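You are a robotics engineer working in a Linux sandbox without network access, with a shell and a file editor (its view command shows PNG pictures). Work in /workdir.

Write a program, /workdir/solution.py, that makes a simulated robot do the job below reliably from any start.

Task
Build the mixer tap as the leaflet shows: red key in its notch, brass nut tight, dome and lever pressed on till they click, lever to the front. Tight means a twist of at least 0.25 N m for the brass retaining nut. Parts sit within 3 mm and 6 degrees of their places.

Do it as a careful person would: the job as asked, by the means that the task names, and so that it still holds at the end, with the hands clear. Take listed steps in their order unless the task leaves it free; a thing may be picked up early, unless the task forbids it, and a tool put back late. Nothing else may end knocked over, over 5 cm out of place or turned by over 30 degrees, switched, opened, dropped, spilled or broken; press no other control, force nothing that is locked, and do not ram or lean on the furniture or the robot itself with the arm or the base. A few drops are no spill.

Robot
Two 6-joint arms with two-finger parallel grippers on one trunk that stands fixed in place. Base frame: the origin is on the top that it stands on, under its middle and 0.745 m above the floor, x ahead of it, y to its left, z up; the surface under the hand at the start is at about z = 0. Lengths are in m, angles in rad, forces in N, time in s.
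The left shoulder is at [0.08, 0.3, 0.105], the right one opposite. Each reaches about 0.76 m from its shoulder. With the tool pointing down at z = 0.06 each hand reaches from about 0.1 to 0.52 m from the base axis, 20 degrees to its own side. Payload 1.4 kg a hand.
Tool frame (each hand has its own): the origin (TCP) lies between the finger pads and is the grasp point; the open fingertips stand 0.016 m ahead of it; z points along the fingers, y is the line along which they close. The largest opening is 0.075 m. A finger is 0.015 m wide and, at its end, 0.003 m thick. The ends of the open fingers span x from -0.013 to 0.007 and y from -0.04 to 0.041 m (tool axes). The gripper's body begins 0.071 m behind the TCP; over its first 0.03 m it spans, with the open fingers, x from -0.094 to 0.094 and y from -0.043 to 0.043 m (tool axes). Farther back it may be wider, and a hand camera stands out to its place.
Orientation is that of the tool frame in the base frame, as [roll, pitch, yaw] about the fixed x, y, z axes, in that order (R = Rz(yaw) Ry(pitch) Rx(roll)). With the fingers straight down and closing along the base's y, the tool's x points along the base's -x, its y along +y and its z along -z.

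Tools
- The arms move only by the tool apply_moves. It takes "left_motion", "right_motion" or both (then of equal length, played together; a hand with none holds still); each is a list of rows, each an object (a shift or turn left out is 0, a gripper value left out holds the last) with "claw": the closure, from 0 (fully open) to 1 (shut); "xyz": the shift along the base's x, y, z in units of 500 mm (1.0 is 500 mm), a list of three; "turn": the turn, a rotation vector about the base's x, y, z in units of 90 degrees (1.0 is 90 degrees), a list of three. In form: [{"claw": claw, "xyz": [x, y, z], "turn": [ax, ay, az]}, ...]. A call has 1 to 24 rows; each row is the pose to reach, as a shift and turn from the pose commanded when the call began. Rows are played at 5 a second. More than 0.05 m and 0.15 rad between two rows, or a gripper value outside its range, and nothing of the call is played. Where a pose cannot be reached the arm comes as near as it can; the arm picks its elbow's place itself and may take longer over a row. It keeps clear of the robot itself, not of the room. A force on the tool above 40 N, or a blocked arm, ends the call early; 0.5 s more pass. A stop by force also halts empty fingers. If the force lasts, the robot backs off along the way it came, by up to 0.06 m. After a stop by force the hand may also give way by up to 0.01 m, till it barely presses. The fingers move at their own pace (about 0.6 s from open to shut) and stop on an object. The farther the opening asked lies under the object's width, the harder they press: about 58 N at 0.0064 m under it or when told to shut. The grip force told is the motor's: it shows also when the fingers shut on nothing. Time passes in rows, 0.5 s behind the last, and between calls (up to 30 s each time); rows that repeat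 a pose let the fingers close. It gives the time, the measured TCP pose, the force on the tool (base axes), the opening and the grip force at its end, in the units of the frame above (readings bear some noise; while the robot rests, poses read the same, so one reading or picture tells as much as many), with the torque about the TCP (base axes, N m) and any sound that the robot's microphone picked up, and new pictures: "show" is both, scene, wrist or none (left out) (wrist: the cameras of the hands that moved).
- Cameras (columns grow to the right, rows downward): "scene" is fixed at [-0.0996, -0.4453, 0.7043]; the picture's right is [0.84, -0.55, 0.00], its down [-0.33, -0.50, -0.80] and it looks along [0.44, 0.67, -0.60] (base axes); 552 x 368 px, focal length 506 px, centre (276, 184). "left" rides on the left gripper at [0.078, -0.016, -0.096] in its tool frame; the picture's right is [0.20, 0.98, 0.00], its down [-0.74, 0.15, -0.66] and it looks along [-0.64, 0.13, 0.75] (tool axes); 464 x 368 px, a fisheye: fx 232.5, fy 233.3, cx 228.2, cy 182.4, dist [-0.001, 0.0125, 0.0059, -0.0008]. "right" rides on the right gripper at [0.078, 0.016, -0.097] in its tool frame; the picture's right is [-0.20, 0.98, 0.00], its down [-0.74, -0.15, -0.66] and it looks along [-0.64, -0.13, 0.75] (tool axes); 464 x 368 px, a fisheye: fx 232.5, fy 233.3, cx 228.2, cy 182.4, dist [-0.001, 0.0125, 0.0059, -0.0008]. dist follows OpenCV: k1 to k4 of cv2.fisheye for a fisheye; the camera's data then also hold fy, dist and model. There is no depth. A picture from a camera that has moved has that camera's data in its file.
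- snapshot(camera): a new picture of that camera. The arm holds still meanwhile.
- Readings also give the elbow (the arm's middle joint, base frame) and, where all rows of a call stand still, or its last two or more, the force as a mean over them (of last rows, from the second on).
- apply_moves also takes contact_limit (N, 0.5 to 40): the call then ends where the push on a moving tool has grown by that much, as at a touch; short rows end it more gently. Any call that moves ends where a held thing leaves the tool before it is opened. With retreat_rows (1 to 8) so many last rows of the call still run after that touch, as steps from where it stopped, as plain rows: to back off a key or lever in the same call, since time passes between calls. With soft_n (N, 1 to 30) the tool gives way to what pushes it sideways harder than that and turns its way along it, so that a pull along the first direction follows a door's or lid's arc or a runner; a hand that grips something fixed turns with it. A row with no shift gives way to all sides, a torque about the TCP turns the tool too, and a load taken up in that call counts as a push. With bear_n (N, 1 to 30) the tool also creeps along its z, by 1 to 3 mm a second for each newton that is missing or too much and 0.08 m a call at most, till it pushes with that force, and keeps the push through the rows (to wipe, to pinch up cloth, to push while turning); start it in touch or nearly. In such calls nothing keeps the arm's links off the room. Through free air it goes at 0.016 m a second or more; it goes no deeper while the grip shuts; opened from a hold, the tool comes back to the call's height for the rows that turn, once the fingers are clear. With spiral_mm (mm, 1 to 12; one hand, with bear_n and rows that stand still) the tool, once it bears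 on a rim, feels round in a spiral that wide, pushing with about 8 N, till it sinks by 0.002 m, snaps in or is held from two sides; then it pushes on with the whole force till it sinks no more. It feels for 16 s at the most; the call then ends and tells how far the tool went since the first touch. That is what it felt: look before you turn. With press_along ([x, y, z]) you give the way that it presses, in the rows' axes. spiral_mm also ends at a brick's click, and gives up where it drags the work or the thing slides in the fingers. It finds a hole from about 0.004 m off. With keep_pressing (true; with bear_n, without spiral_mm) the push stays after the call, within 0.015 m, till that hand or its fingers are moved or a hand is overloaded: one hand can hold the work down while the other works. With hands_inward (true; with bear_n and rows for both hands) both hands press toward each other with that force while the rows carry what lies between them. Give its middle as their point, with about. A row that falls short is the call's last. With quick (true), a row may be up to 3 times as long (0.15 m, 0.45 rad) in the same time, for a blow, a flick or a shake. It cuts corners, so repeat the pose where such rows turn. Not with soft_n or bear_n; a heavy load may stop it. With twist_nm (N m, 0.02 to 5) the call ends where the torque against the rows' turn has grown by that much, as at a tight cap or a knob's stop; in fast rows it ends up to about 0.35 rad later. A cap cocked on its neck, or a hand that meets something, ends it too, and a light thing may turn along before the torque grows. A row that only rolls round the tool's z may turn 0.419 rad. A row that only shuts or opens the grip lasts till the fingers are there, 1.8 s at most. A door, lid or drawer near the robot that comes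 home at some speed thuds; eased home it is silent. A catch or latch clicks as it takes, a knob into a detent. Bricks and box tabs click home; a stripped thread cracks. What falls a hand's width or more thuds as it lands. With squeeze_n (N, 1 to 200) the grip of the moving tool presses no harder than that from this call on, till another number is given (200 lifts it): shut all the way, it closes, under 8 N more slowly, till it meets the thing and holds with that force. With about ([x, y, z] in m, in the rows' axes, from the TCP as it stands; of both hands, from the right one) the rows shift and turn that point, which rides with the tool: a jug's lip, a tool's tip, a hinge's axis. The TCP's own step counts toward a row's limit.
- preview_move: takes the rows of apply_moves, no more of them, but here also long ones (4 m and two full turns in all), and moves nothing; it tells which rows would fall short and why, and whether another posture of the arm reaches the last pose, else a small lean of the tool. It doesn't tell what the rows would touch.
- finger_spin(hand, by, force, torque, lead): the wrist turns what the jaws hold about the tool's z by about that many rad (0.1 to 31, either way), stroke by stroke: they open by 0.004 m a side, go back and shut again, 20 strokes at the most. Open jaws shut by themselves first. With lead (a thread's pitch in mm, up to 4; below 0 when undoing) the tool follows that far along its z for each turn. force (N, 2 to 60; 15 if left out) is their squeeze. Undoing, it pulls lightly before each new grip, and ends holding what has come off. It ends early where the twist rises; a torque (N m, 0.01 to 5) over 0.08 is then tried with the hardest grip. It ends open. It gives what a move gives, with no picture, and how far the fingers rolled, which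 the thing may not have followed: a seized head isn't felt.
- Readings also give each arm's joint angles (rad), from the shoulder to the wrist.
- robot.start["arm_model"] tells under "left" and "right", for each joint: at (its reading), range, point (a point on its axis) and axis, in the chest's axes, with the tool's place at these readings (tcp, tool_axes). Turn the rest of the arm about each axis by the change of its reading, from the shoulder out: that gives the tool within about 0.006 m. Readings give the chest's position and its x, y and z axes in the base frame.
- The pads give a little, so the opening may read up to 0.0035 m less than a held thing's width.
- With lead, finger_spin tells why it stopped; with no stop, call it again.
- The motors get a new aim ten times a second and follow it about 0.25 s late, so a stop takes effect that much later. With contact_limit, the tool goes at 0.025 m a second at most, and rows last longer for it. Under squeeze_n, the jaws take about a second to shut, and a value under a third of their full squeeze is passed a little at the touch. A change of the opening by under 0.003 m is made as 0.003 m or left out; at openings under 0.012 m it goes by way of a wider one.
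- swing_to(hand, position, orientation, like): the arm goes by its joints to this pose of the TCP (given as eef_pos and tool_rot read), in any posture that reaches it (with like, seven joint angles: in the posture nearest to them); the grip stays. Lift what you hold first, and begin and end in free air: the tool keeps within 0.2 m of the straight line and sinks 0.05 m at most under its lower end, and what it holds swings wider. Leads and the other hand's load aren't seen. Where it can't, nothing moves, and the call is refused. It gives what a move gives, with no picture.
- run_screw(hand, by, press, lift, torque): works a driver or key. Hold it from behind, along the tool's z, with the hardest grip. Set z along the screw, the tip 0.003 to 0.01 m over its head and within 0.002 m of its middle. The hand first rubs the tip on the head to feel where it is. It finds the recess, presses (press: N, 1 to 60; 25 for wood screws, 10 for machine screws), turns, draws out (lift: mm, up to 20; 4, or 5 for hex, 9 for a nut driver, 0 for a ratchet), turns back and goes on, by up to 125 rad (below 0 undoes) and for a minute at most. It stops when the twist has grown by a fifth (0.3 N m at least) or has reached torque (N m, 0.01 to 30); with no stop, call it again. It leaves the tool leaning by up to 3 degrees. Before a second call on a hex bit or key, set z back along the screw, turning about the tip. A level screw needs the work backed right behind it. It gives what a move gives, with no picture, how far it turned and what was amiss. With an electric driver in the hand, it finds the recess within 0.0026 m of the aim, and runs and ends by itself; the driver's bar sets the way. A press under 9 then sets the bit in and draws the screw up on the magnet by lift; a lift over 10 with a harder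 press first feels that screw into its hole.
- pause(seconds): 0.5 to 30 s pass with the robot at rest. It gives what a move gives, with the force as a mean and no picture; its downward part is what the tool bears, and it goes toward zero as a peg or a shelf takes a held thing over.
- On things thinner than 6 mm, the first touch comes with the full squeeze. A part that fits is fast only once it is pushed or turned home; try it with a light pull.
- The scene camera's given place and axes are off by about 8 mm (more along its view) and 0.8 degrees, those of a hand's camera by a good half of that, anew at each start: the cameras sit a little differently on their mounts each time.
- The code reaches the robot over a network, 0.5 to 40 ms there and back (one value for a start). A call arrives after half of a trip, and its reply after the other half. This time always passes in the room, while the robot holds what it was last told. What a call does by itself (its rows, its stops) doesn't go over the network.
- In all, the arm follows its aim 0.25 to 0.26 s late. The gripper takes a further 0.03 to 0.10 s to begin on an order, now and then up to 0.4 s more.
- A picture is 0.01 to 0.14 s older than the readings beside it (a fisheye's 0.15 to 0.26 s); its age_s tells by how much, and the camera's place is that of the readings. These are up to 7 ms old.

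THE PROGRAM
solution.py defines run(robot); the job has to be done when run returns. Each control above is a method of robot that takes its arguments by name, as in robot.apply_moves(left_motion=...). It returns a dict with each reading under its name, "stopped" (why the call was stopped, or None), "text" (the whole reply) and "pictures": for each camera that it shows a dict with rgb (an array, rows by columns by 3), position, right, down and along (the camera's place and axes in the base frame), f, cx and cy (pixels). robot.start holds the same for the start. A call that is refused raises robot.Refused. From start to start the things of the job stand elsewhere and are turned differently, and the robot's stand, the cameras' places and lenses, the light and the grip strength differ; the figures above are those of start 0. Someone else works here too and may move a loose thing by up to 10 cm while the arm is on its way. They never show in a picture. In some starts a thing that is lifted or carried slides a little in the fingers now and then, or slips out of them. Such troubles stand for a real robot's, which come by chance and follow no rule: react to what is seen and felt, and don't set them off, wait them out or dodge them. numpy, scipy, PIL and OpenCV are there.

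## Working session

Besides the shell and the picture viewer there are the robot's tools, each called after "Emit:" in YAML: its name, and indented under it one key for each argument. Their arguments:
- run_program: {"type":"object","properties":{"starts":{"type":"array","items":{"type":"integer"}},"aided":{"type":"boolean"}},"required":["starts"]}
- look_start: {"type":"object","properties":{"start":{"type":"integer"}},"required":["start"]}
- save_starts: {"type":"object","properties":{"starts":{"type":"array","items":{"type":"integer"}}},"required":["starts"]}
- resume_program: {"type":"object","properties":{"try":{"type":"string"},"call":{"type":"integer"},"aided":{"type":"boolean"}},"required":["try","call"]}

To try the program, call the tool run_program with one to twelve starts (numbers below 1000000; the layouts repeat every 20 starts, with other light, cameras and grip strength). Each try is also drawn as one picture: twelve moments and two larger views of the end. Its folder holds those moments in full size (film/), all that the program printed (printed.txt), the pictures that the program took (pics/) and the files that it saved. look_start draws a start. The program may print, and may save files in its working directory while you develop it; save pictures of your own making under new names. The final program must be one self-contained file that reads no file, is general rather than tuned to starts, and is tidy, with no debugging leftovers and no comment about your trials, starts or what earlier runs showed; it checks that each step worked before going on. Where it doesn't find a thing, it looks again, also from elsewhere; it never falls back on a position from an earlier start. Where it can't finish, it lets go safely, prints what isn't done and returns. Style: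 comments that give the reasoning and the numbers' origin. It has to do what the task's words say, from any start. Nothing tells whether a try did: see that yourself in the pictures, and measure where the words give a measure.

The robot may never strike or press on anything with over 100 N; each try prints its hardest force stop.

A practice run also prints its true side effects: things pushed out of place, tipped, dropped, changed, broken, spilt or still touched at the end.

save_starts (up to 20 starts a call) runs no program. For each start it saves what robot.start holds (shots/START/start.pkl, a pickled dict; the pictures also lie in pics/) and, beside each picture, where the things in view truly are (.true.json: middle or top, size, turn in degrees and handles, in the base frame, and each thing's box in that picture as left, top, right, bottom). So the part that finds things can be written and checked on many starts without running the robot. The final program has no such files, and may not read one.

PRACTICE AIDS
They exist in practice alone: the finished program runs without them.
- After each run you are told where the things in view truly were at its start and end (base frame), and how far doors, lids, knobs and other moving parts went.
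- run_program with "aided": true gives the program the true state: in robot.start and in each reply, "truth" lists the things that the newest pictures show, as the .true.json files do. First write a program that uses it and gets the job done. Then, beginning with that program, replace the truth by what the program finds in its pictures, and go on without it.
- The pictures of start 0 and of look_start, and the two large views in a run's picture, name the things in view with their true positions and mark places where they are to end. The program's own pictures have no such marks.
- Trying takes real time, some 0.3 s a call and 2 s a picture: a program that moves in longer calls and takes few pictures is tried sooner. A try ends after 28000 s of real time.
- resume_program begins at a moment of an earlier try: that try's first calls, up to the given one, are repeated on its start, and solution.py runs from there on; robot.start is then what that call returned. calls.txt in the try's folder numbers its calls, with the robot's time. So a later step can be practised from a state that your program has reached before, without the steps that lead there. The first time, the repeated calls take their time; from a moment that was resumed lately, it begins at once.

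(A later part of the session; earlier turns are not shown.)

```bash
cd /workdir && cat src/30_parts.py src/50_rig.py
```

```text
# ---------------------------------------------------------------- the parts
# Sizes in mm, measured in close pictures. A part's origin is the middle of its
# underside and its front (tube, key, blade) points along -y. The tap's origin
# is the middle of the brass body's upper rim, its notch toward -y.

BOARD_Z = 9 * MM
RIM_Z = 144 * MM
SLAB = [Block((-125, -130.3, -133), (125, 39.7, -105), rounded=12)]
BODY = [Lathe([(0, -105), (28.4, -105, 1), (28.4, -102), (26.5, -100), (26.5, -77, 1), (20.8, -77, 1), (20.8, -15, 1),
               (20.7, -0.4, 1), (18, -0.4, 1), (18, -35, 1), (0, -35)])]


GAPE = 19 * MM      # by so much the jaws are wider than a thing on their way to it


class Part:
    """A loose part: its shape, where the pads take it and how it goes onto the tap.

    width       across the place where the pads take it
    tip         height of the fingertips on it
    entry       height of its underside over the rim where it first can meet the tap
    snug        the same where it is past every edge that it could hang on
    caught      the same below which it only has to be pressed or screwed on
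    seat        the same where it is home
    push        the most force (N) that it is pressed with
    waist       a round place (pose, with z along it, and width) to take it by when it has fallen over
    bulk        balls (x, y, z, radius) that cover it
    limb        the solids that stick out of it and that the fingers must miss
    crown       opening and height at which fingertips can press on it from above
    stances     its poses on level ground, the usual one first
    """

    def __init__(self, name, core, width, tip, entry, snug, caught, seat, push, waist, bulk, limb=(), crown=None, stances=(shift(),)):
        self.name, self.core, self.limb, self.shape = name, core, list(limb), core + list(limb)
        self.push, self.stances = push, np.array(stances)
        self.width, self.tip, self.entry, self.snug, self.caught, self.seat = np.array([width, tip, entry, snug, caught, seat]) * MM
        self.waist, self.waist_width = waist[0], waist[1] * MM
        self.gape = self.width + GAPE
        self.bulk = np.array(bulk) * MM
        self.crown = None if crown is None else np.array(crown) * MM
        self.keyed = len(self.shape) > 1

    def skin(self):
        """Points spread evenly over its surface."""
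        centres, radii = self.bulk[:, :3], self.bulk[:, 3:]
        points = np.random.default_rng(0).uniform((centres - radii).min(0), (centres + radii).max(0), (30000, 3))
        points = points[np.abs(distance_to(self.shape, points)) < 0.7 * MM]
        chosen = [0]
        for _ in range(90):
            chosen.append(length(points[:, None] - points[chosen]).min(1).argmax())
        return points[chosen]

    @property
    def middle(self):
        return pose_of((self.skin.min(0) + self.skin.max(0)) / 2 * [0, bool(self.limb), 1])

    def tumbled_doubt(self, slide, tilt):
        """Doubts about its middle when it may lie any way: a limb's far end is no less sure than the rest."""
        swing = min(tilt, slide / length(self.skin - self.middle[:3, 3]).max())
        return [slide] * 3 + ([swing, tilt, swing] if self.limb else [tilt, tilt, 0])


SPOUT = Part("spout", [Lathe([(21.45, 0, 1), (25.6, 0, 1), (25.6, 59.5, 1), (21.45, 59.5, 1)])],
             width=51, tip=14, entry=0, snug=-66, caught=-69, seat=-74.5, push=10,
             waist=(shift(0, -65 * MM, 44.7 * MM) @ turn(0, 67.5 * DEG), 18),
             bulk=[(0, 0, 18, 29), (0, 0, 40, 29), (0, -178, 58, 13), (0, -172, 79, 13)]
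             + [(0, -y, 16 + 0.42 * y, 12) for y in range(40, 160, 16)],
             limb=[rod((0, -27, 29), (0, -155, 82), 9), rod((0, -178, 80), (0, -178, 52), 9)],
             # Its tube tips it over onto the outlet, unless it stands on its rests.
             stances=[shift(0, 16 * MM, 7 * MM) @ turn(0, 16 * DEG), shift()])
# Taken by the flats of its stem, so that the jaws themselves set the key's direction.
CARTRIDGE = Part("cartridge", [Block((-4, -4.9, 49), (4, 4.9, 66.4)), Block((-2.8, -20.5, 22.3), (2.8, -17, 32.8)),
                               Lathe([(0, 0), (17.1, 0, 1), (17.6, 10.4, 1), (17.6, 34, 1), (11.3, 34, 1), (11.3, 49.2, 1), (0, 49.2)])],
                 width=9, tip=52, entry=0, snug=-8, caught=-24.5, seat=-35, push=26, crown=(0, 66.4),
                 waist=(shift(z=13 * MM), 35), bulk=[(0, 0, 17, 23), (0, 0, 50, 17)])
NUT = Part("nut", [Lathe([(21.3, 0, 1), (23.7, 0, 1), (23.7, 13.2, 1), (11.8, 13.2, 1), (11.8, 10.2, 1), (21.3, 10.2)])],
           width=48, tip=2.5, entry=22, snug=-0.5, caught=-1, seat=-10, push=6, waist=(shift(z=3 * MM), 48),
           bulk=[(x, y, 8, 13) for x in (-10, 10) for y in (-10, 10)])
DOME = Part("dome", [Lathe([(24.8, 0, 1), (27.6, 0, 1), (27.6, 15), (27.2, 18.5), (25.7, 22), (22.4, 25), (18, 26.8),
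                            (12.5, 27.9, 1), (12.5, 19.7, 1), (24.8, 17)])],
            width=55, tip=3, entry=14, snug=-5, caught=-3, seat=-15, push=25, crown=(32, 26.5), waist=(shift(z=8 * MM), 55),
            bulk=[(x, y, 15, 17) for x in (-10, 10) for y in (-10, 10)])
# Chrome walls mirror the board and hardly show; the two dots and the blade's flat top do.
BLADE = shift(0, -20 * MM, 21.6 * MM) @ turn(0, -0.073)
LEVER = Part("lever", [Lathe([(0, 0), (20.3, 0, 1), (20.3, 18), (19.5, 23), (14, 24.9), (7, 25.7), (0, 26)])]
             + [Lathe([(0, 25), (2.45, 25), (2.45, 26, 1), (0, 26)], shift(x * MM)) for x in (-5.15, 5.15)],
             width=40, tip=4, entry=32, snug=24, caught=26, seat=18, push=25, crown=(12, 26), waist=(shift(z=9 * MM), 40),
             bulk=[(0, 0, 16, 21)] + [(0, -y, 20 + 0.075 * y, 11) for y in range(30, 100, 13)],
             limb=[Block((-7.3, -80.3, -2.3), (7.3, 4.2, 2.3), BLADE), Block((-8.5, -81.5, -0.5), (8.5, 6, 0.5), BLADE)])
PARTS = [SPOUT, CARTRIDGE, NUT, DOME, LEVER]

# The kit board (origin: the middle of its top, x ahead) with its rests, and the
# leaflet that leans back just behind it.
BOARD = [Block((-155, -420, -9), (155, 420, 0))]
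MAT = [Block((-115, -135, 0), (75, 135, 2))]
RESTS = [Lathe([(0, 0), (19.5, 0, 1), (19.5, 15, 1), (0, 15)], shift(60 * MM, 250 * MM)),
         Block((-76, 230, 0), (-64, 270, 55)), Block((-96, -230, 0), (-84, -190, 20))]
LEAFLET = [Block((0, -600, -50), (300, 600, 340), shift(162 * MM) @ turn(1, 25 * DEG))]
# The table, the camera's pole and the arms' own feet. Table and board count as 4 mm
# lower than they are, for fingertips may come that much nearer to them than to other things.
ROOM = [Block((-500, -900, -100), (900, 900, -4)), Block((-100, -50, 0), (50, 50, 700))] \
    + [Lathe([(0, 0), (70, 0), (70, 150), (0, 150)], shift(0.06, y)) for y in (-0.3, 0.3)]
KIT = placed(BOARD, shift(z=-4 * MM)) + RESTS


# ---------------------------------------------------------------- keeping clear

# Balls (x, y, z, radius in mm, tool axes) that cover one finger (y from its pad
# outward), and the gripper's body with its motor, the camera and its stalk.
FINGER_BALLS = np.array([(3, 2, 11, 5), (-4, 2, 8, 5), (3, 3, 1, 5), (-5, 3, 0, 5), (-12, 3, -3, 5), (1, 4, -12, 8),
                         (-17, 3, -14, 7), (0, 8, -29, 11), (-24, 6, -29, 11), (-1, 12, -52, 17), (-36, 10, -52, 19)]) * MM
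HAND_BALLS = np.array([(x, y, -93, 27) for x in (-68, -37, -6) for y in (-32, 0, 32)]
                      + [(-44, 0, -130, 45), (-44, 0, -170, 48), (25, 0, -118, 20), (55, 0, -112, 20),
                         (85, 16, -104, 24), (85, -16, -104, 24)]) * MM
LINK_RADIUS = 0.05


def hand_balls(opening):
    fingers = np.column_stack([both_fingers(FINGER_BALLS[:, :3], opening), np.tile(FINGER_BALLS[:, 3], 2)])
    return np.vstack([fingers, HAND_BALLS])


def arm_balls(hand, joints, opening, load=None):
    """Centres (base frame) and radii of balls that cover an arm and its load."""
    _, elbow, wrist, _, _, tool = hand.true_links(joints)
    own = hand_balls(opening) if load is None else np.vstack([hand_balls(opening), load])
    part = np.linspace(0, 1, 5)[:, None]
    forearm = elbow[..., None, :3, 3] * (1 - part) + wrist[..., None, :3, 3] * part
    return (np.concatenate([carry(tool, own[:, :3]), forearm], -2), np.r_[own[:, 3], np.full(len(part), LINK_RADIUS)])


def clearance(things, centres, radii):
    """The least distance between balls and things, given as (shape, pose)."""
    least = np.full(centres.shape[:-2], np.inf)
    for shape, pose in things:
        least = np.minimum(least, (distance_to(shape, carry(inverse(pose), centres)) - radii).min(-1))
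    return least


# ---------------------------------------------------------------- moving

OPEN = 0.075
JOINT_MARGIN = 0.07     # the command runs ahead of the sagging arm by about this much
STRETCHED = -0.95       # with a straighter elbow than this, the joints' friction is read as 40 N along the arm
STIFFNESS = np.array([80.0, 80, 80, 10, 10, 10])    # N m per rad that a joint lags, felt on a fixed thing


class Rig:
    """The robot, moved and read in true poses."""

    def __init__(self, robot):
        self.robot, self.reply = robot, robot.start
        self.hands = [Hand(side, robot.start) for side in ("left", "right")]
        self.rng = np.random.default_rng(0)
        self.lead = np.zeros(6)     # how far the command has run ahead of the joints since they last were free
        self.clicked = False

    def move(self, hand, rows, **options):
        """Play rows. False if they fell short or met the resistance that was sought; any other stop is a setback."""
        try:
            self.reply = self.robot.apply_moves(**{hand.side + "_motion": rows}, **options)
        except self.robot.Refused as refusal:
            raise Setback("a move was refused: %s" % refusal)
        self.clicked |= any(sound in str(self.reply.get("heard")) for sound in ("snap", "click"))
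        stop = self.reply["stopped"]
        if not stop and "out of reach" not in self.reply["text"]:
            return True
        sought = stop and ("torque" in stop or "blocked" in stop and hand.effort.any())
        self.lead, hand.effort = np.zeros(6), np.zeros(6)
        if stop and not sought:
            raise Setback(stop.split(";")[0])
        return False

    def other(self, hand):
        return self.hands[hand is self.hands[0]]

    def tool(self, hand):
        return hand.true_tool(hand.reading(self.reply))

    def joints(self, hand):
        return joints_for(hand.foot, hand.reading(self.reply))

    def opening(self, hand):
        return self.reply[hand.side + "_gripper_width"]

    def force(self, hand):
        return np.array(self.reply[hand.side + "_contact_force"])

    def torque(self, hand):
        return np.array(self.reply[hand.side + "_moment"])

    def view_of(self, hand, reply):
        view = View(reply["pictures"][hand.side])
        view.hand, view.reading, view.opening = hand, hand.reading(reply), reply[hand.side + "_gripper_width"]
        hand.place(view)
        return view

    def look(self, hand):
        """A picture, after rows that stand still: it is a quarter second older than its reading."""
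        self.move(hand, [{}] * 2, show="wrist")
        return self.view_of(hand, self.reply)

    def jaws(self, hand, opening, squeeze=200):
        self.move(hand, [{"claw": float(np.clip(1 - opening / OPEN, 0, 1))}] * 2, squeeze_n=squeeze)
        return self.opening(hand)

    def play(self, hand, path, **options):
        """Run through joint angles, one set a row.

        Rows count from the last command, and these are reckoned from the last
        reading: so whatever the arm lags behind its command is made up for.
        """
        poses = tool_at(hand.foot, np.asarray(path))
        origin = hand.reading(self.reply)
        for first in range(0, len(poses), 24):
            batch = poses[first:first + 24]
            changes = [gap(origin, pose) for pose in batch]
            rows = [{"xyz": list(change[:3] / 0.5), "turn": list(change[3:] / (90 * DEG))} for change in changes]
            if not self.move(hand, rows, **options):
                return False
            origin = batch[-1]
        self.lead = self.lead + path[-1] - self.joints(hand)
        return True

    def follow(self, hand, tools, **options):
        """Run through tool poses, one a row."""
        path = hand.joints_to_reach(tools)
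        if joint_room(path).min() < 0:
            raise Setback("the %s arm cannot reach along that way" % hand.side)
        return self.play(hand, path, **options)

    def glide(self, hand, goal, step=0.025):
        """Take the tool straight to a goal."""
        change = gap(self.tool(hand), goal)
        self.follow(hand, blend(self.tool(hand), goal, int(max(length(change[:3]) / step, length(change[3:]) / 0.12)) + 1))

    def settle(self, hand, goal, within=0.7 * MM):
        """Glide to a goal in free air and correct till friction has let the tool get there."""
        for share in (1, 1, 0.7, 0.7, 0.7):
            change = gap(self.tool(hand), goal)
            if length(change[:3] * [1, 1, 0.5]) < within and length(change[3:]) < 0.6 * DEG:
                break
            self.glide(hand, moved(self.tool(hand), change * share))
        self.lead = np.zeros(6)

    def bear(self, hand, goal, point, force=(0, 0, 0), torque=(0, 0, 0)):
        """Step toward a goal while bearing on a point with a force and a torque.

        A command that merely lies beyond the work would tip the soft wrist and
        wedge the part. So each joint is led by just what its share of the load bends it.
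        """
        joints = self.joints(hand)
        effort = jacobian(joints, point - hand.foot).T @ np.r_[force, torque]
        more, hand.effort = (effort - hand.effort) / STIFFNESS, effort
        aim = np.clip(hand.joints_to_reach(goal) + more + self.lead, JOINT_LOW + 0.04, JOINT_HIGH - 0.04) - self.lead
        return self.play(hand, self.sweep(hand, joints, aim))

    def ease(self, hand):
        """Take the command back to where the arm is, so that it bears on nothing."""
        joints, hand.effort = self.joints(hand), np.zeros(6)
        self.play(hand, self.sweep(hand, joints, joints - self.lead))
        self.lead = np.zeros(6)

    def sweep(self, hand, start, goal):
        """Joint angles from start to goal, in steps that are short enough for rows."""
        tools = tool_at(hand.foot, np.linspace(start, goal, 13))
        steps = np.array([gap(a, b) for a, b in zip(tools, tools[1:])])
        count = int(12 * max(length(steps[:, :3]).max() / 0.035, length(steps[:, 3:]).max() / 0.12)) + 1
        return np.linspace(start, goal, count + 1)[1:]

    def room(self, hand, joints, things, load=None):
        """The clearances of an arm from things and from the other arm."""
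        centres, radii = arm_balls(hand, joints, self.opening(hand), load)
        idle = self.other(hand)
        others, sizes = (part[2 * len(FINGER_BALLS) - 1::2] for part in arm_balls(idle, self.joints(idle), OPEN))
        # The robot itself refuses to bring its arms within some centimetres.
        apart = (length(centres[..., ::3, None, :] - others) - sizes - radii[::3, None]).min((-1, -2)) - 0.05
        return np.stack([clearance(things, centres, radii), apart], -1)

    def way_to(self, hand, goal, things, load):
        """Joint angles from where the arm is to a goal, between which it keeps clear of things."""
        start = self.joints(hand)
        ends = self.room(hand, np.array([start, goal]), things, load=load)
        for spread in np.linspace(0, 1, 500):
            # Stops on the way are the ends, or what lies between, with shoulder and forearm raised.
            parts = np.sort(self.rng.uniform(-0.3, 1.3, self.rng.integers(1, 4) if spread else 0)).clip(0, 1)
            stops = start + parts[:, None] * (goal - start) + self.rng.normal(size=(len(parts), 6)) * 0.3 * spread * self.rng.random()
            stops += self.rng.uniform(0.1, 0.35 + 1.2 * spread, (len(parts), 1)) \
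                * self.rng.uniform([0, -0.7, -0.9, 0, 0, 0], [0, -0.1, 0, 0.6, 0, 0], (len(parts), 6))
            stops[:, 2] = np.maximum(stops[:, 2], STRETCHED + 0.1)
            stops = [start, *np.clip(stops, JOINT_LOW + 0.12, JOINT_HIGH - 0.12), goal]
            path = np.vstack([np.linspace(a, b, 16) for a, b in zip(stops, stops[1:])])
            tcp = tool_at(hand.foot, path)[:, :3, 3]
            # Keep 25 mm off (15 if that is hard), or as much as the nearer end of the way allows.
            wanted = np.min([room + 0.3 * length(tcp - end)[:, None] for room, end in zip(ends, tcp[[0, -1]])], 0)
            wanted = np.minimum(wanted, 0.025 - 0.01 * spread) - 0.002 - 0.004 * spread
            if (self.room(hand, path, things, load=load) >= wanted).all():
                return stops
        raise Setback("the %s arm finds no clear way" % hand.side)

    def travel(self, hand, goal, things, load=None):
        """Take the arm to joint angles, round whatever is in the way."""
        if joint_room(goal) < 0:
            raise Setback("the %s arm cannot reach that pose" % hand.side)
        for _ in range(3):
            way = self.way_to(hand, goal, things, load)
            self.play(hand, np.vstack([self.sweep(hand, a, b) for a, b in zip(way, way[1:])]))
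            if np.abs(self.joints(hand) - goal).max() < 0.12:
                return
        raise Setback("the %s arm does not get where it is sent" % hand.side)
```

```bash
cd /workdir && cat src/40_calib.py src/60_survey.py src/80_steps.py
```

```text
# ---------------------------------------------------------------- the hands' true places
# The motors' readings are off by about a degree a joint and the cameras sit
# up to a centimetre from their given places. Both are measured from pictures.

# Edges of one finger as its camera sees them (mm, tool axes, y from the pad
# outward), each with the number of points to match.
FINGER_EDGES = [((-12, 0, 4.6), (-43.5, 0, -40.5), 24), ((-12, 0, 4.6), (-4.9, 0, 12.4), 2),
                ((-4.9, 0, 12.4), (8.3, 0.3, 16), 2), ((8.3, 0.3, 16), (7.8, 6.2, -14.8), 10),
                ((7.8, 6.2, -14.8), (8.8, 17.9, -45.5), 20), ((5.6, 0, 9.5), (11.4, 0, -50.5), 14)]
# The finger's end and its root as convex pieces, and the rail it runs on.
FINGER_PIECES = [[(8, 0, 16), (-5, 0, 12.5), (-12, 0, 4.6), (-26, 0, -15), (8, 6.2, -15), (8, 0, -15)],
                 [(-26, 0, -15), (8, 6.2, -15), (8, 0, -15), (-64, 0, -70), (13, 0, -72), (13, 30, -72), (9, 26, -60)]]
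RAIL = list(itertools.product((-70, 20), (-62, 62), (-66, -140)))


def both_fingers(points, opening):
    return np.vstack([points + [0, opening / 2, 0], points * [1, -1, 1] - [0, opening / 2, 0]])


def pairs_between(corners, count):
    """Points on all lines between the corners (mm) of a convex piece."""
    part = np.linspace(0, 1, count)[:, None]
    return np.vstack([a + part * (b - a) for a, b in itertools.combinations(np.array(corners) * MM, 2)])


class Hand:
    """What is known of one arm: where its tool and camera truly are for a reading."""

    def __init__(self, side, start):
        self.side = side
        first_axis = np.array(start["arm_model"][side]["point"][0]) + start["chest position"]
        self.foot = np.array([first_axis[0], first_axis[1], start["chest position"][2] - SHOULDER[2]])
        self.mount = inverse(self.reading(start)) @ View(start["pictures"][side]).pose
        self.offsets, self.give, self.base = np.zeros(6), np.zeros(6), np.eye(4)
        self.effort = np.zeros(6)       # joint torques with which it presses on something

    def reading(self, reply):
        rotation = Rotation.from_euler("xyz", reply[self.side + "_tool_rot"]).as_matrix()
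        return pose_of(reply[self.side + "_eef_pos"], rotation)

    def joint_error(self, joints):
        """True minus read angles: fixed offsets, and flex under the arm's weight and effort."""
        return self.offsets + self.give * (weight_torques(joints) - self.effort)

    def true_links(self, joints):
        return [self.base @ frame for frame in links(self.foot, joints + self.joint_error(joints))]

    def true_tool(self, reading):
        return self.true_links(joints_for(self.foot, reading))[-1]

    def joints_to_reach(self, tool):
        """The joint readings at which the tool truly has this pose."""
        joints = joints_for(self.foot, inverse(self.base) @ tool)
        return joints - self.joint_error(joints - self.offsets)

    def place(self, view):
        """Give a picture of this hand's camera its pose, and mask the fingers in it."""
        view.tool = self.true_tool(view.reading)
        view.pose = view.tool @ self.mount
        pieces = [pairs_between(RAIL, 12)]
        for piece in FINGER_PIECES:
            pieces += np.split(both_fingers(pairs_between(piece, 6), view.opening), 2)
        covered = np.zeros_like(view.in_frame)
        for piece in pieces:
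            outline = cv2.convexHull(np.rint(view.project(carry(view.tool, piece))).astype(np.int32))
            cv2.fillConvexPoly(covered, outline, 1)
        view.clear = view.in_frame * (1 - cv2.dilate(covered, np.ones((5, 5), np.uint8)))

    def find_mount(self, views):
        """Shift the camera on its mount till the fingers' edges lie where the views show them."""
        points, directions = [], []
        for first, last, count in FINGER_EDGES:
            first, last = np.array(first) * MM, np.array(last) * MM
            points.append(first + (np.arange(count)[:, None] + 0.5) / count * (last - first))
            directions.append(np.tile(unit(last - first), (count, 1)))
        points, directions = np.vstack(points), np.vstack(directions)
        for view in views:
            self.place(view)
        doubt = 6 * MM
        x, support = fit_contours(
            views, lambda view, x: (both_fingers(points, view.opening), both_fingers(directions, 0)),
            lambda view, x, places: carry(view.tool, places - x * doubt), 3, whole_frame=True)
        self.mount = shift(*x * doubt) @ self.mount
        for view in views:
            self.place(view)
        return np.concatenate(support).mean()


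def features_of(view):
    """Rays (camera axes) and descriptors of the picture's distinctive spots."""
    grey = (255 * (view.tones[..., 0] / 255) ** 0.6).astype(np.uint8)
    grey = cv2.createCLAHE(2.0, (6, 6)).apply(grey)
    mask = cv2.erode(view.clear, np.ones((9, 9), np.uint8))
    spots, descriptors = cv2.SIFT_create(700, contrastThreshold=0.012).detectAndCompute(grey, mask)
    if len(spots) < 2:
        return np.zeros((2, 3)), np.zeros((2, 128))
    # OpenCV's SIFT works on a doubled picture and reports 0.25 px too much.
    return view.own_rays(np.array([spot.pt for spot in spots]) - 0.25), unit(np.sqrt(descriptors))


def matched_rays(views):
    """Rows of (view, other view, ray, other ray) that seem to show the same spot."""
    features = [features_of(view) for view in views]
    rows = [np.zeros((0, 8))]
    for i, j in itertools.combinations(range(len(views)), 2):
        likeness = features[i][1] @ features[j][1].T
        best = likeness.argmax(1)
        second, first = np.sqrt(2.0001 - 2 * np.partition(likeness, -2, 1)[:, -2:].T)
        own = np.flatnonzero((likeness.argmax(0)[best] == np.arange(len(best))) & (first < 0.78 * second))
        a, b = features[i][0][own], features[j][0][best[own]]
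        base = views[j].eye - views[i].eye
        skew = (np.cross(unit(base), a @ views[i].pose[:3, :3].T) * (b @ views[j].pose[:3, :3].T)).sum(1)
        keep = np.flatnonzero(np.abs(skew) < 0.15)
        if len(keep) >= 8 and length(base) > 0.02:
            keep = keep[np.argsort(first[own][keep])[:80]]
            rows.append(np.column_stack([np.tile([i, j], (len(keep), 1)), a[keep], b[keep]]))
    return np.vstack(rows)


# What is sought of an arm, as (usual value, scatter), measured on this robot:
# the six joints' offsets, their give (rad per N m), the camera's turn on its
# mount, and the shift and tilt of the arm's foot.
UNKNOWNS = np.vstack([np.array([(0, 0.7), (0, 0.8), (1.3, 0.8), (-0.7, 2.4), (0, 1.5), (0, 2)]) * DEG,
                      [(0, 0), (0.0003, 0.0007), (0.0005, 0.002), (0.002, 0.007), (0.02, 0.008), (0.007, 0.02)],
                      np.array([(0, 0.35)] * 3) * DEG, np.array([(4.5, 12), (0, 4), (-1, 4)]) * MM,
                      np.array([(0, 0.3), (-1.2, 0.5), (0, 0)]) * DEG])
# In usual working postures the fingertips lie only some millimetres from their reading.
USUAL = joints_for(np.zeros(3), shift([0.24, 0.34, 0.3, 0.3], [0, 0, -0.15, 0.15], [0.04, 0.11, 0.08, 0.08]) @ FINGERS_DOWN)
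TIP_DOUBT = np.array([4, 5, 3]) * MM
PLAY = 0.1 * DEG


def calibrate(hands, views):
    """Fit the arms' errors so that the rays to the same spot meet in all views.

    A camera turns about the fingertips, which find_mount has pinned, and each
    view has the play of the joints to itself. Returns the number of matches
    that then agree within a pixel.
    """
    spots = matched_rays(views)
    first, second = spots[:, :2].T.astype(int)
    mounts = [hand.mount for hand in hands]
    joints = np.array([joints_for(view.hand.foot, view.reading) for view in views])
    shared = len(hands) * len(UNKNOWNS)

    def cameras(x):
        poses = np.zeros((len(views), 4, 4))
        played = joints + x[shared:].reshape(-1, 6) * PLAY
        for hand, mount, scaled in zip(hands, mounts, x[:shared].reshape(len(hands), -1)):
            hand.offsets, hand.give, swivel, stand = np.split(UNKNOWNS[:, 0] + scaled * UNKNOWNS[:, 1], [6, 12, 15])
            hand.mount = twist(np.r_[0, 0, 0, swivel]) @ mount
            hand.base = shift(*hand.foot) @ twist(stand) @ shift(*-hand.foot)
            own = np.array([view.hand is hand for view in views])
            poses[own] = hand.true_links(played[own])[-1] @ hand.mount
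        return poses

    def misses(x):
        """By how many pixels the rays miss each other, then how far the fingertips are off."""
        poses = cameras(x)
        a = np.einsum("nij,nj->ni", poses[first, :3, :3], spots[:, 2:5])
        b = np.einsum("nij,nj->ni", poses[second, :3, :3], spots[:, 5:8])
        base = unit(poses[second, :3, 3] - poses[first, :3, 3])
        across_a, across_b = np.cross(base, a), np.cross(base, b)
        skew = (across_a * b).sum(1) / np.sqrt((across_a ** 2 + across_b ** 2).sum(1))
        tips = [(hand.true_links(USUAL)[-1] - tool_at(hand.foot, USUAL))[:, :3, 3] / TIP_DOUBT for hand in hands]
        return np.r_[skew * views[0].focal[0], np.ravel(tips)]

    x = np.zeros(shared + 6 * len(views))
    # Gauss-Newton steps that heed a match less and less beyond a narrowing tolerance (px).
    for tolerance in (12, 8, 5, 3, 2, 1.4, 1, 0.6, 0.6):
        miss, step = misses(x), np.zeros(len(x))
        slopes = np.column_stack([misses(x + 1e-4 * e) - miss for e in np.eye(len(x))]) / 1e-4
        for _ in range(6):
            weights = np.ones(len(miss))
            weights[:len(spots)] = 1 / (tolerance ** 2 + (miss + slopes @ step)[:len(spots)] ** 2)
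            weighted = slopes.T * weights
            step = -np.linalg.solve(weighted @ slopes + np.eye(len(x)), weighted @ miss + x)
        x = x + step
    agreeing = int((np.abs(misses(x)[:len(spots)]) < 1).sum())
    for view, pose in zip(views, cameras(x)):
        view.hand.place(view)
        view.pose, view.tool = pose, pose @ inverse(view.hand.mount)
    return agreeing


# ---------------------------------------------------------------- looking round

# Postures of the left arm that keep the hand above 0.19 m, over the tallest
# part, and together show the whole board from several sides. The first is also
# where an idle arm waits, well off to its own side.
SURVEY = np.array([[0.69, -0.04, -0.13, -0.14, -0.28, -1.7], [-0.87, 0.08, -0.21, -0.18, 0.29, 0.61],
                   [-0.32, 0.21, -0.18, -0.6, -1.19, 1.28], [-0.11, 0.56, -0.73, -0.3, -0.95, 1.67],
                   [0.0, -0.1, -0.95, -0.13, -1.08, 1.29], [0.34, -0.16, -0.23, -0.22, 0.26, 1.66]])
MIRROR = np.array([-1, 1, 1, 1, -1, -1])
# While it is not known what stands where, the hands keep out of this layer.
UNKNOWN = [([Block((-500, -900, -100), (900, 900, 150))], np.eye(4))]
CLEAR_SIGHT = unit(np.array([-0.3, 0, 0.95]))       # tool axes; from the camera past the fingertips


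def postures(hand):
    return SURVEY * (MIRROR if hand.side == "right" else 1)


def rise(rig, hand, lift, step=0.015):
    """Take the TCP straight up. As far as the arm needs it, the fingers tip outward and the hand draws in."""
    start = rig.tool(hand)
    out = unit((start[:3, 3] - hand.foot) * [1, 1, 0])
    dodges = np.array([np.r_[-back * out, np.cross(out, UP) * tip] for back in np.linspace(0, step, 6) for tip in np.linspace(0, 0.12, 9)])
    straightest = min(STRETCHED, rig.joints(hand)[2] - JOINT_MARGIN)
    path, dodged = [], np.zeros(6)
    for height in np.linspace(0, lift, int(lift / step) + 2)[1:]:
        joints = hand.joints_to_reach(np.array([moved(start, dodged + dodge + np.r_[height * UP, 0, 0, 0]) for dodge in dodges]))
        best = np.argmax(np.minimum(joint_room(joints, straightest), JOINT_MARGIN))
        if joint_room(joints[best]) > -0.05:
            dodged = dodged + dodges[best]
            path.append(joints[best])
    if path:
        rig.play(hand, path)


def retire(rig, hand, things):
    """Take an empty hand up and out of the way."""
    if np.abs(rig.joints(hand) - postures(hand)[0]).max() > 0.15:
        if rig.tool(hand)[2, 3] < 0.2:
            rise(rig, hand, 0.2 - rig.tool(hand)[2, 3])
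        rig.travel(hand, postures(hand)[0], things)


def survey(rig, hands, things):
    """Pictures of the whole board from the cameras of these empty hands."""
    views = []
    for hand in hands:
        retire(rig, hand, things)
    for hand in hands:
        rig.jaws(hand, OPEN)
        for joints in np.roll(postures(hand), -1, 0):
            if rig.room(hand, joints, things).min() > 0.01:
                rig.travel(hand, joints, things)
                views.append(rig.look(hand))
    return views


def look_from_elsewhere(rig, hands, point, views, things, within):
    """A picture of a point from within a distance, and from a side from which these views do not show it.

    None if no hand can take one.
    """
    known = np.array([unit(view.eye - point) for view in views
                      if view.shows(view.project(point)) and length(view.eye - point) < within] + [-UP])
    best = (-np.inf, None, None)
    for hand in hands:
        heading, lean, roll, distance = rig.rng.uniform((-np.pi, 0, -0.6, 0.17), (np.pi, 1.2, 0.6, within), (2000, 4)).T
        turned = leaning(heading, lean) @ turn(0, roll)
        sight = carry(turned, CLEAR_SIGHT)
        joints = hand.joints_to_reach(pose_of(point - distance[:, None] * sight - carry(turned, hand.mount[:3, 3])) @ turned)
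        # A turn of 30 degrees from every known side is worth going 0.1 m farther off.
        worth = np.minimum(np.arccos((-sight @ known.T).max(1)), 1) - 5 * distance
        some = np.flatnonzero(joint_room(joints, STRETCHED) > JOINT_MARGIN + 0.03)
        if len(some):
            some = some[rig.room(hand, joints[some], things).min(-1) > 0.025]
        if len(some) and worth[some].max() > best[0]:
            best = (worth[some].max(), hand, joints[some[worth[some].argmax()]])
    _, hand, joints = best
    if hand is not None:
        rig.travel(hand, joints, things)
        view = rig.look(hand)
        retire(rig, hand, things)
        return view


# ---------------------------------------------------------------- a part in the hand

STEP = 3 * MM       # of a descent; two steps that make no way load the soft arm with about 3 N


class Grip:
    """A part in a hand, by its usual place or by its waist; held is its pose in the tool's axes."""

    def __init__(self, rig, hand, part, held, by_waist=False):
        self.rig, self.hand, self.part, self.held, self.by_waist = rig, hand, part, held, by_waist
        self.axis, self.width = (part.waist, part.waist_width) if by_waist else (shift(), part.width)
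        self.known = True       # whether the last look bore out that pose
        self.setbacks = 0
        self.origin = None      # the tool's pose when the jaws shut

    def pose(self):
        return self.rig.tool(self.hand) @ self.held

    def height(self, base):
        return (inverse(base) @ self.pose())[2, 3]

    def tool_for(self, pose):
        return pose @ inverse(self.held)

    def raised(self, pose, height):
        """The tool's pose at a height over its grip on the part in this pose."""
        return self.tool_for(shift(z=height) @ pose if self.by_waist else pose @ shift(z=height))

    def holds(self):
        # The cartridge's stem is 13 mm across its corners.
        return -3 * MM < self.rig.opening(self.hand) - self.width < (4.5 if self.part is CARTRIDGE else 3) * MM

    def heading(self):
        """The way the fingers point about the axis of the place that they hold."""
        own = self.held @ self.axis
        return np.arctan2(-own[1, 0], own[1, 1])

    def square(self):
        """Allow for the jaws, which centre and square the part as they shut."""
        own = self.held @ self.axis
        self.held = moved(own, np.r_[0, -own[1, 3], 0, np.cross(own[:3, 2], unit(own[:3, 2] * [1, 0, 1]))]) @ inverse(self.axis)
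        if self.part is CARTRIDGE and not self.by_waist:
            self.held = self.held @ turn(2, wrap(4 * self.heading()) / 4)

    def see(self, view, hiding=()):
        """Measure how the part lies in the fingers. True if it has slid or pivoted markedly since the last look."""
        part, before = self.part, self.held
        if not self.holds():
            raise Setback("the %s is not between the fingers" % part.name)
        # The pads fix it across the jaws. It can slide between them, and pivot about the line through them.
        # Only the spout is heavy enough to turn in other ways, and long enough for one view to show that.
        pivot = self.axis @ shift(z=carry(inverse(before @ self.axis), PAD)[2]) @ turn(2, self.heading())
        roll, spin = {SPOUT: (1, 2), LEVER: (0.4, 0.4)}.get(part, (0.3, 0))
        doubt = [1.5 * MM, 0.3 * MM, 1.5 * MM, roll * DEG, 5 * DEG, spin * DEG * (1 + self.by_waist)]

        def fit(guess):
            return fit_shape([view], part.shape, guess, doubt, hiding, lambda view: view.tool, pivot)

        held, support = fit(before)
        if support < 0.5:
            # Among so many guesses one fits by chance, so it must fit clearly better to be believed.
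            slipped = max(map(fit, self.slips()), key=support_of)
            held, support = slipped if slipped[1] > max(support + 0.12, PLAIN + 0.03) else (held, support)
        trace("held", gap(before @ pivot, held @ pivot), support)
        self.known = support > SEEN
        if not self.known:
            raise Setback("the %s has slipped in the fingers" % part.name)
        self.held, change = held, gap(before @ pivot, held @ pivot)
        return length(change[:3]) > 3 * MM or length(change[3:]) > 3.5 * DEG

    def slips(self):
        """Poses that the part may have slipped to: pivoted about the pads, and lower."""
        pivots = shift(*PAD) @ turn(1, np.arange(-40, 41, 10) * DEG) @ shift(*-PAD)
        lower = pose_of(np.outer([0, -7 * MM], self.rig.tool(self.hand)[2, :3]))
        return (lower @ pivots[:, None] @ self.held).reshape(-1, 4, 4)

    def lower(self, base, until):
        """Go down a pose's z axis to a height. False if the part comes to rest before."""
        stalls = 0
        while self.height(base) > until:
            before = self.height(base)
            self.rig.glide(self.hand, self.tool_for(base @ shift(z=before - STEP)))
            stalls = stalls + 1 if before - self.height(base) < STEP / 4 else 0
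            trace("lower", gap(np.eye(4), inverse(base) @ self.pose()), self.rig.force(self.hand))
            if stalls == 2:
                return False
        return True

    def centred(self, base, play=0.0):
        """The base, shifted sideways till it lies within some play of the part."""
        off = (inverse(base) @ self.pose())[:2, 3]
        return base @ shift(*off * max(0, 1 - play / (length(off) + 1e-9)))

    def feel_about(self, base):
        """Dab the part on the edge that it hangs on, at the likeliest spots first. True when it drops in.

        Sliding it would not do: the arm is too soft to overcome the friction.
        """
        ledge = self.height(base)
        spots = np.stack(np.meshgrid(*[np.arange(-5, 5.1, 0.25) * MM] * 2), -1).reshape(-1, 2)
        # The camera judges worst along its line of sight.
        chance = np.exp(-0.5 * ((spots @ turn(2, self.heading())[:2, :2] / [2 * MM, 1.2 * MM]) ** 2).sum(1))
        for _ in range(40):
            here = (inverse(base) @ self.pose())[:3, 3]
            chance *= 1 - 0.7 * np.exp(-0.5 * (length(spots - here[:2]) / (0.7 * MM)) ** 2)
            spot = np.r_[spots[chance.argmax()], here[2]]
            # The lift also takes up what the command lies below the part.
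            way = np.array([here, spot, spot, spot, spot]) + np.outer([3, 3, 3, 1.2, 0], STEP * UP)
            self.rig.follow(self.hand, self.tool_for(base @ pose_of(way)))
            trace("dab", gap(np.eye(4), inverse(base) @ self.pose()), self.rig.force(self.hand), spot[:2] / MM)
            if self.height(base) < ledge - 2 * MM:
                return True
        return False

    def slide_in(self, base, tap):
        """Lower the part till it is past every edge of the tap; returns where its way turned out to be."""
        for _ in range(4):
            if self.lower(base, self.part.snug):
                return base
            if self.see(self.rig.look(self.hand), [tap]):
                raise Setback("the %s has slipped in the fingers on its way down" % self.part.name)
            if not self.feel_about(base):
                break
            base = self.centred(base)
        raise Setback("the %s hangs on an edge, %.0f mm over its seat"
                      % (self.part.name, (self.height(base) - self.part.seat) / MM))

    def press(self, base, most):
        """Push with a growing force till the part clicks, or goes no farther under the most force (N)."""
        rig, force, stalls, step = self.rig, 0.0, 0, MM
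        # The pads slide at about 25 N, so the hand may go on when the part does not.
        while stalls < 3 and not rig.clicked and self.height(base) > self.part.seat - 5 * MM:
            before = self.height(base)
            goal = self.centred(base, MM) @ shift(z=before - step)
            # At about 30 N the command is so far ahead that the robot takes the arm for blocked.
            free = rig.bear(self.hand, self.tool_for(goal), self.pose()[:3, 3], force=-force * base[:3, 2])
            trace("press", gap(np.eye(4), inverse(base) @ self.pose()), rig.force(self.hand), force)
            if not free:
                break
            if rig.force(self.hand) @ base[:3, 2] >= most or force >= most:
                stalls, step = stalls + (before - self.height(base) < MM), 0
            elif before - self.height(base) < MM:
                force, step = force + 2.5, MM
            else:
                step = 2 * MM
        rig.ease(self.hand)
```

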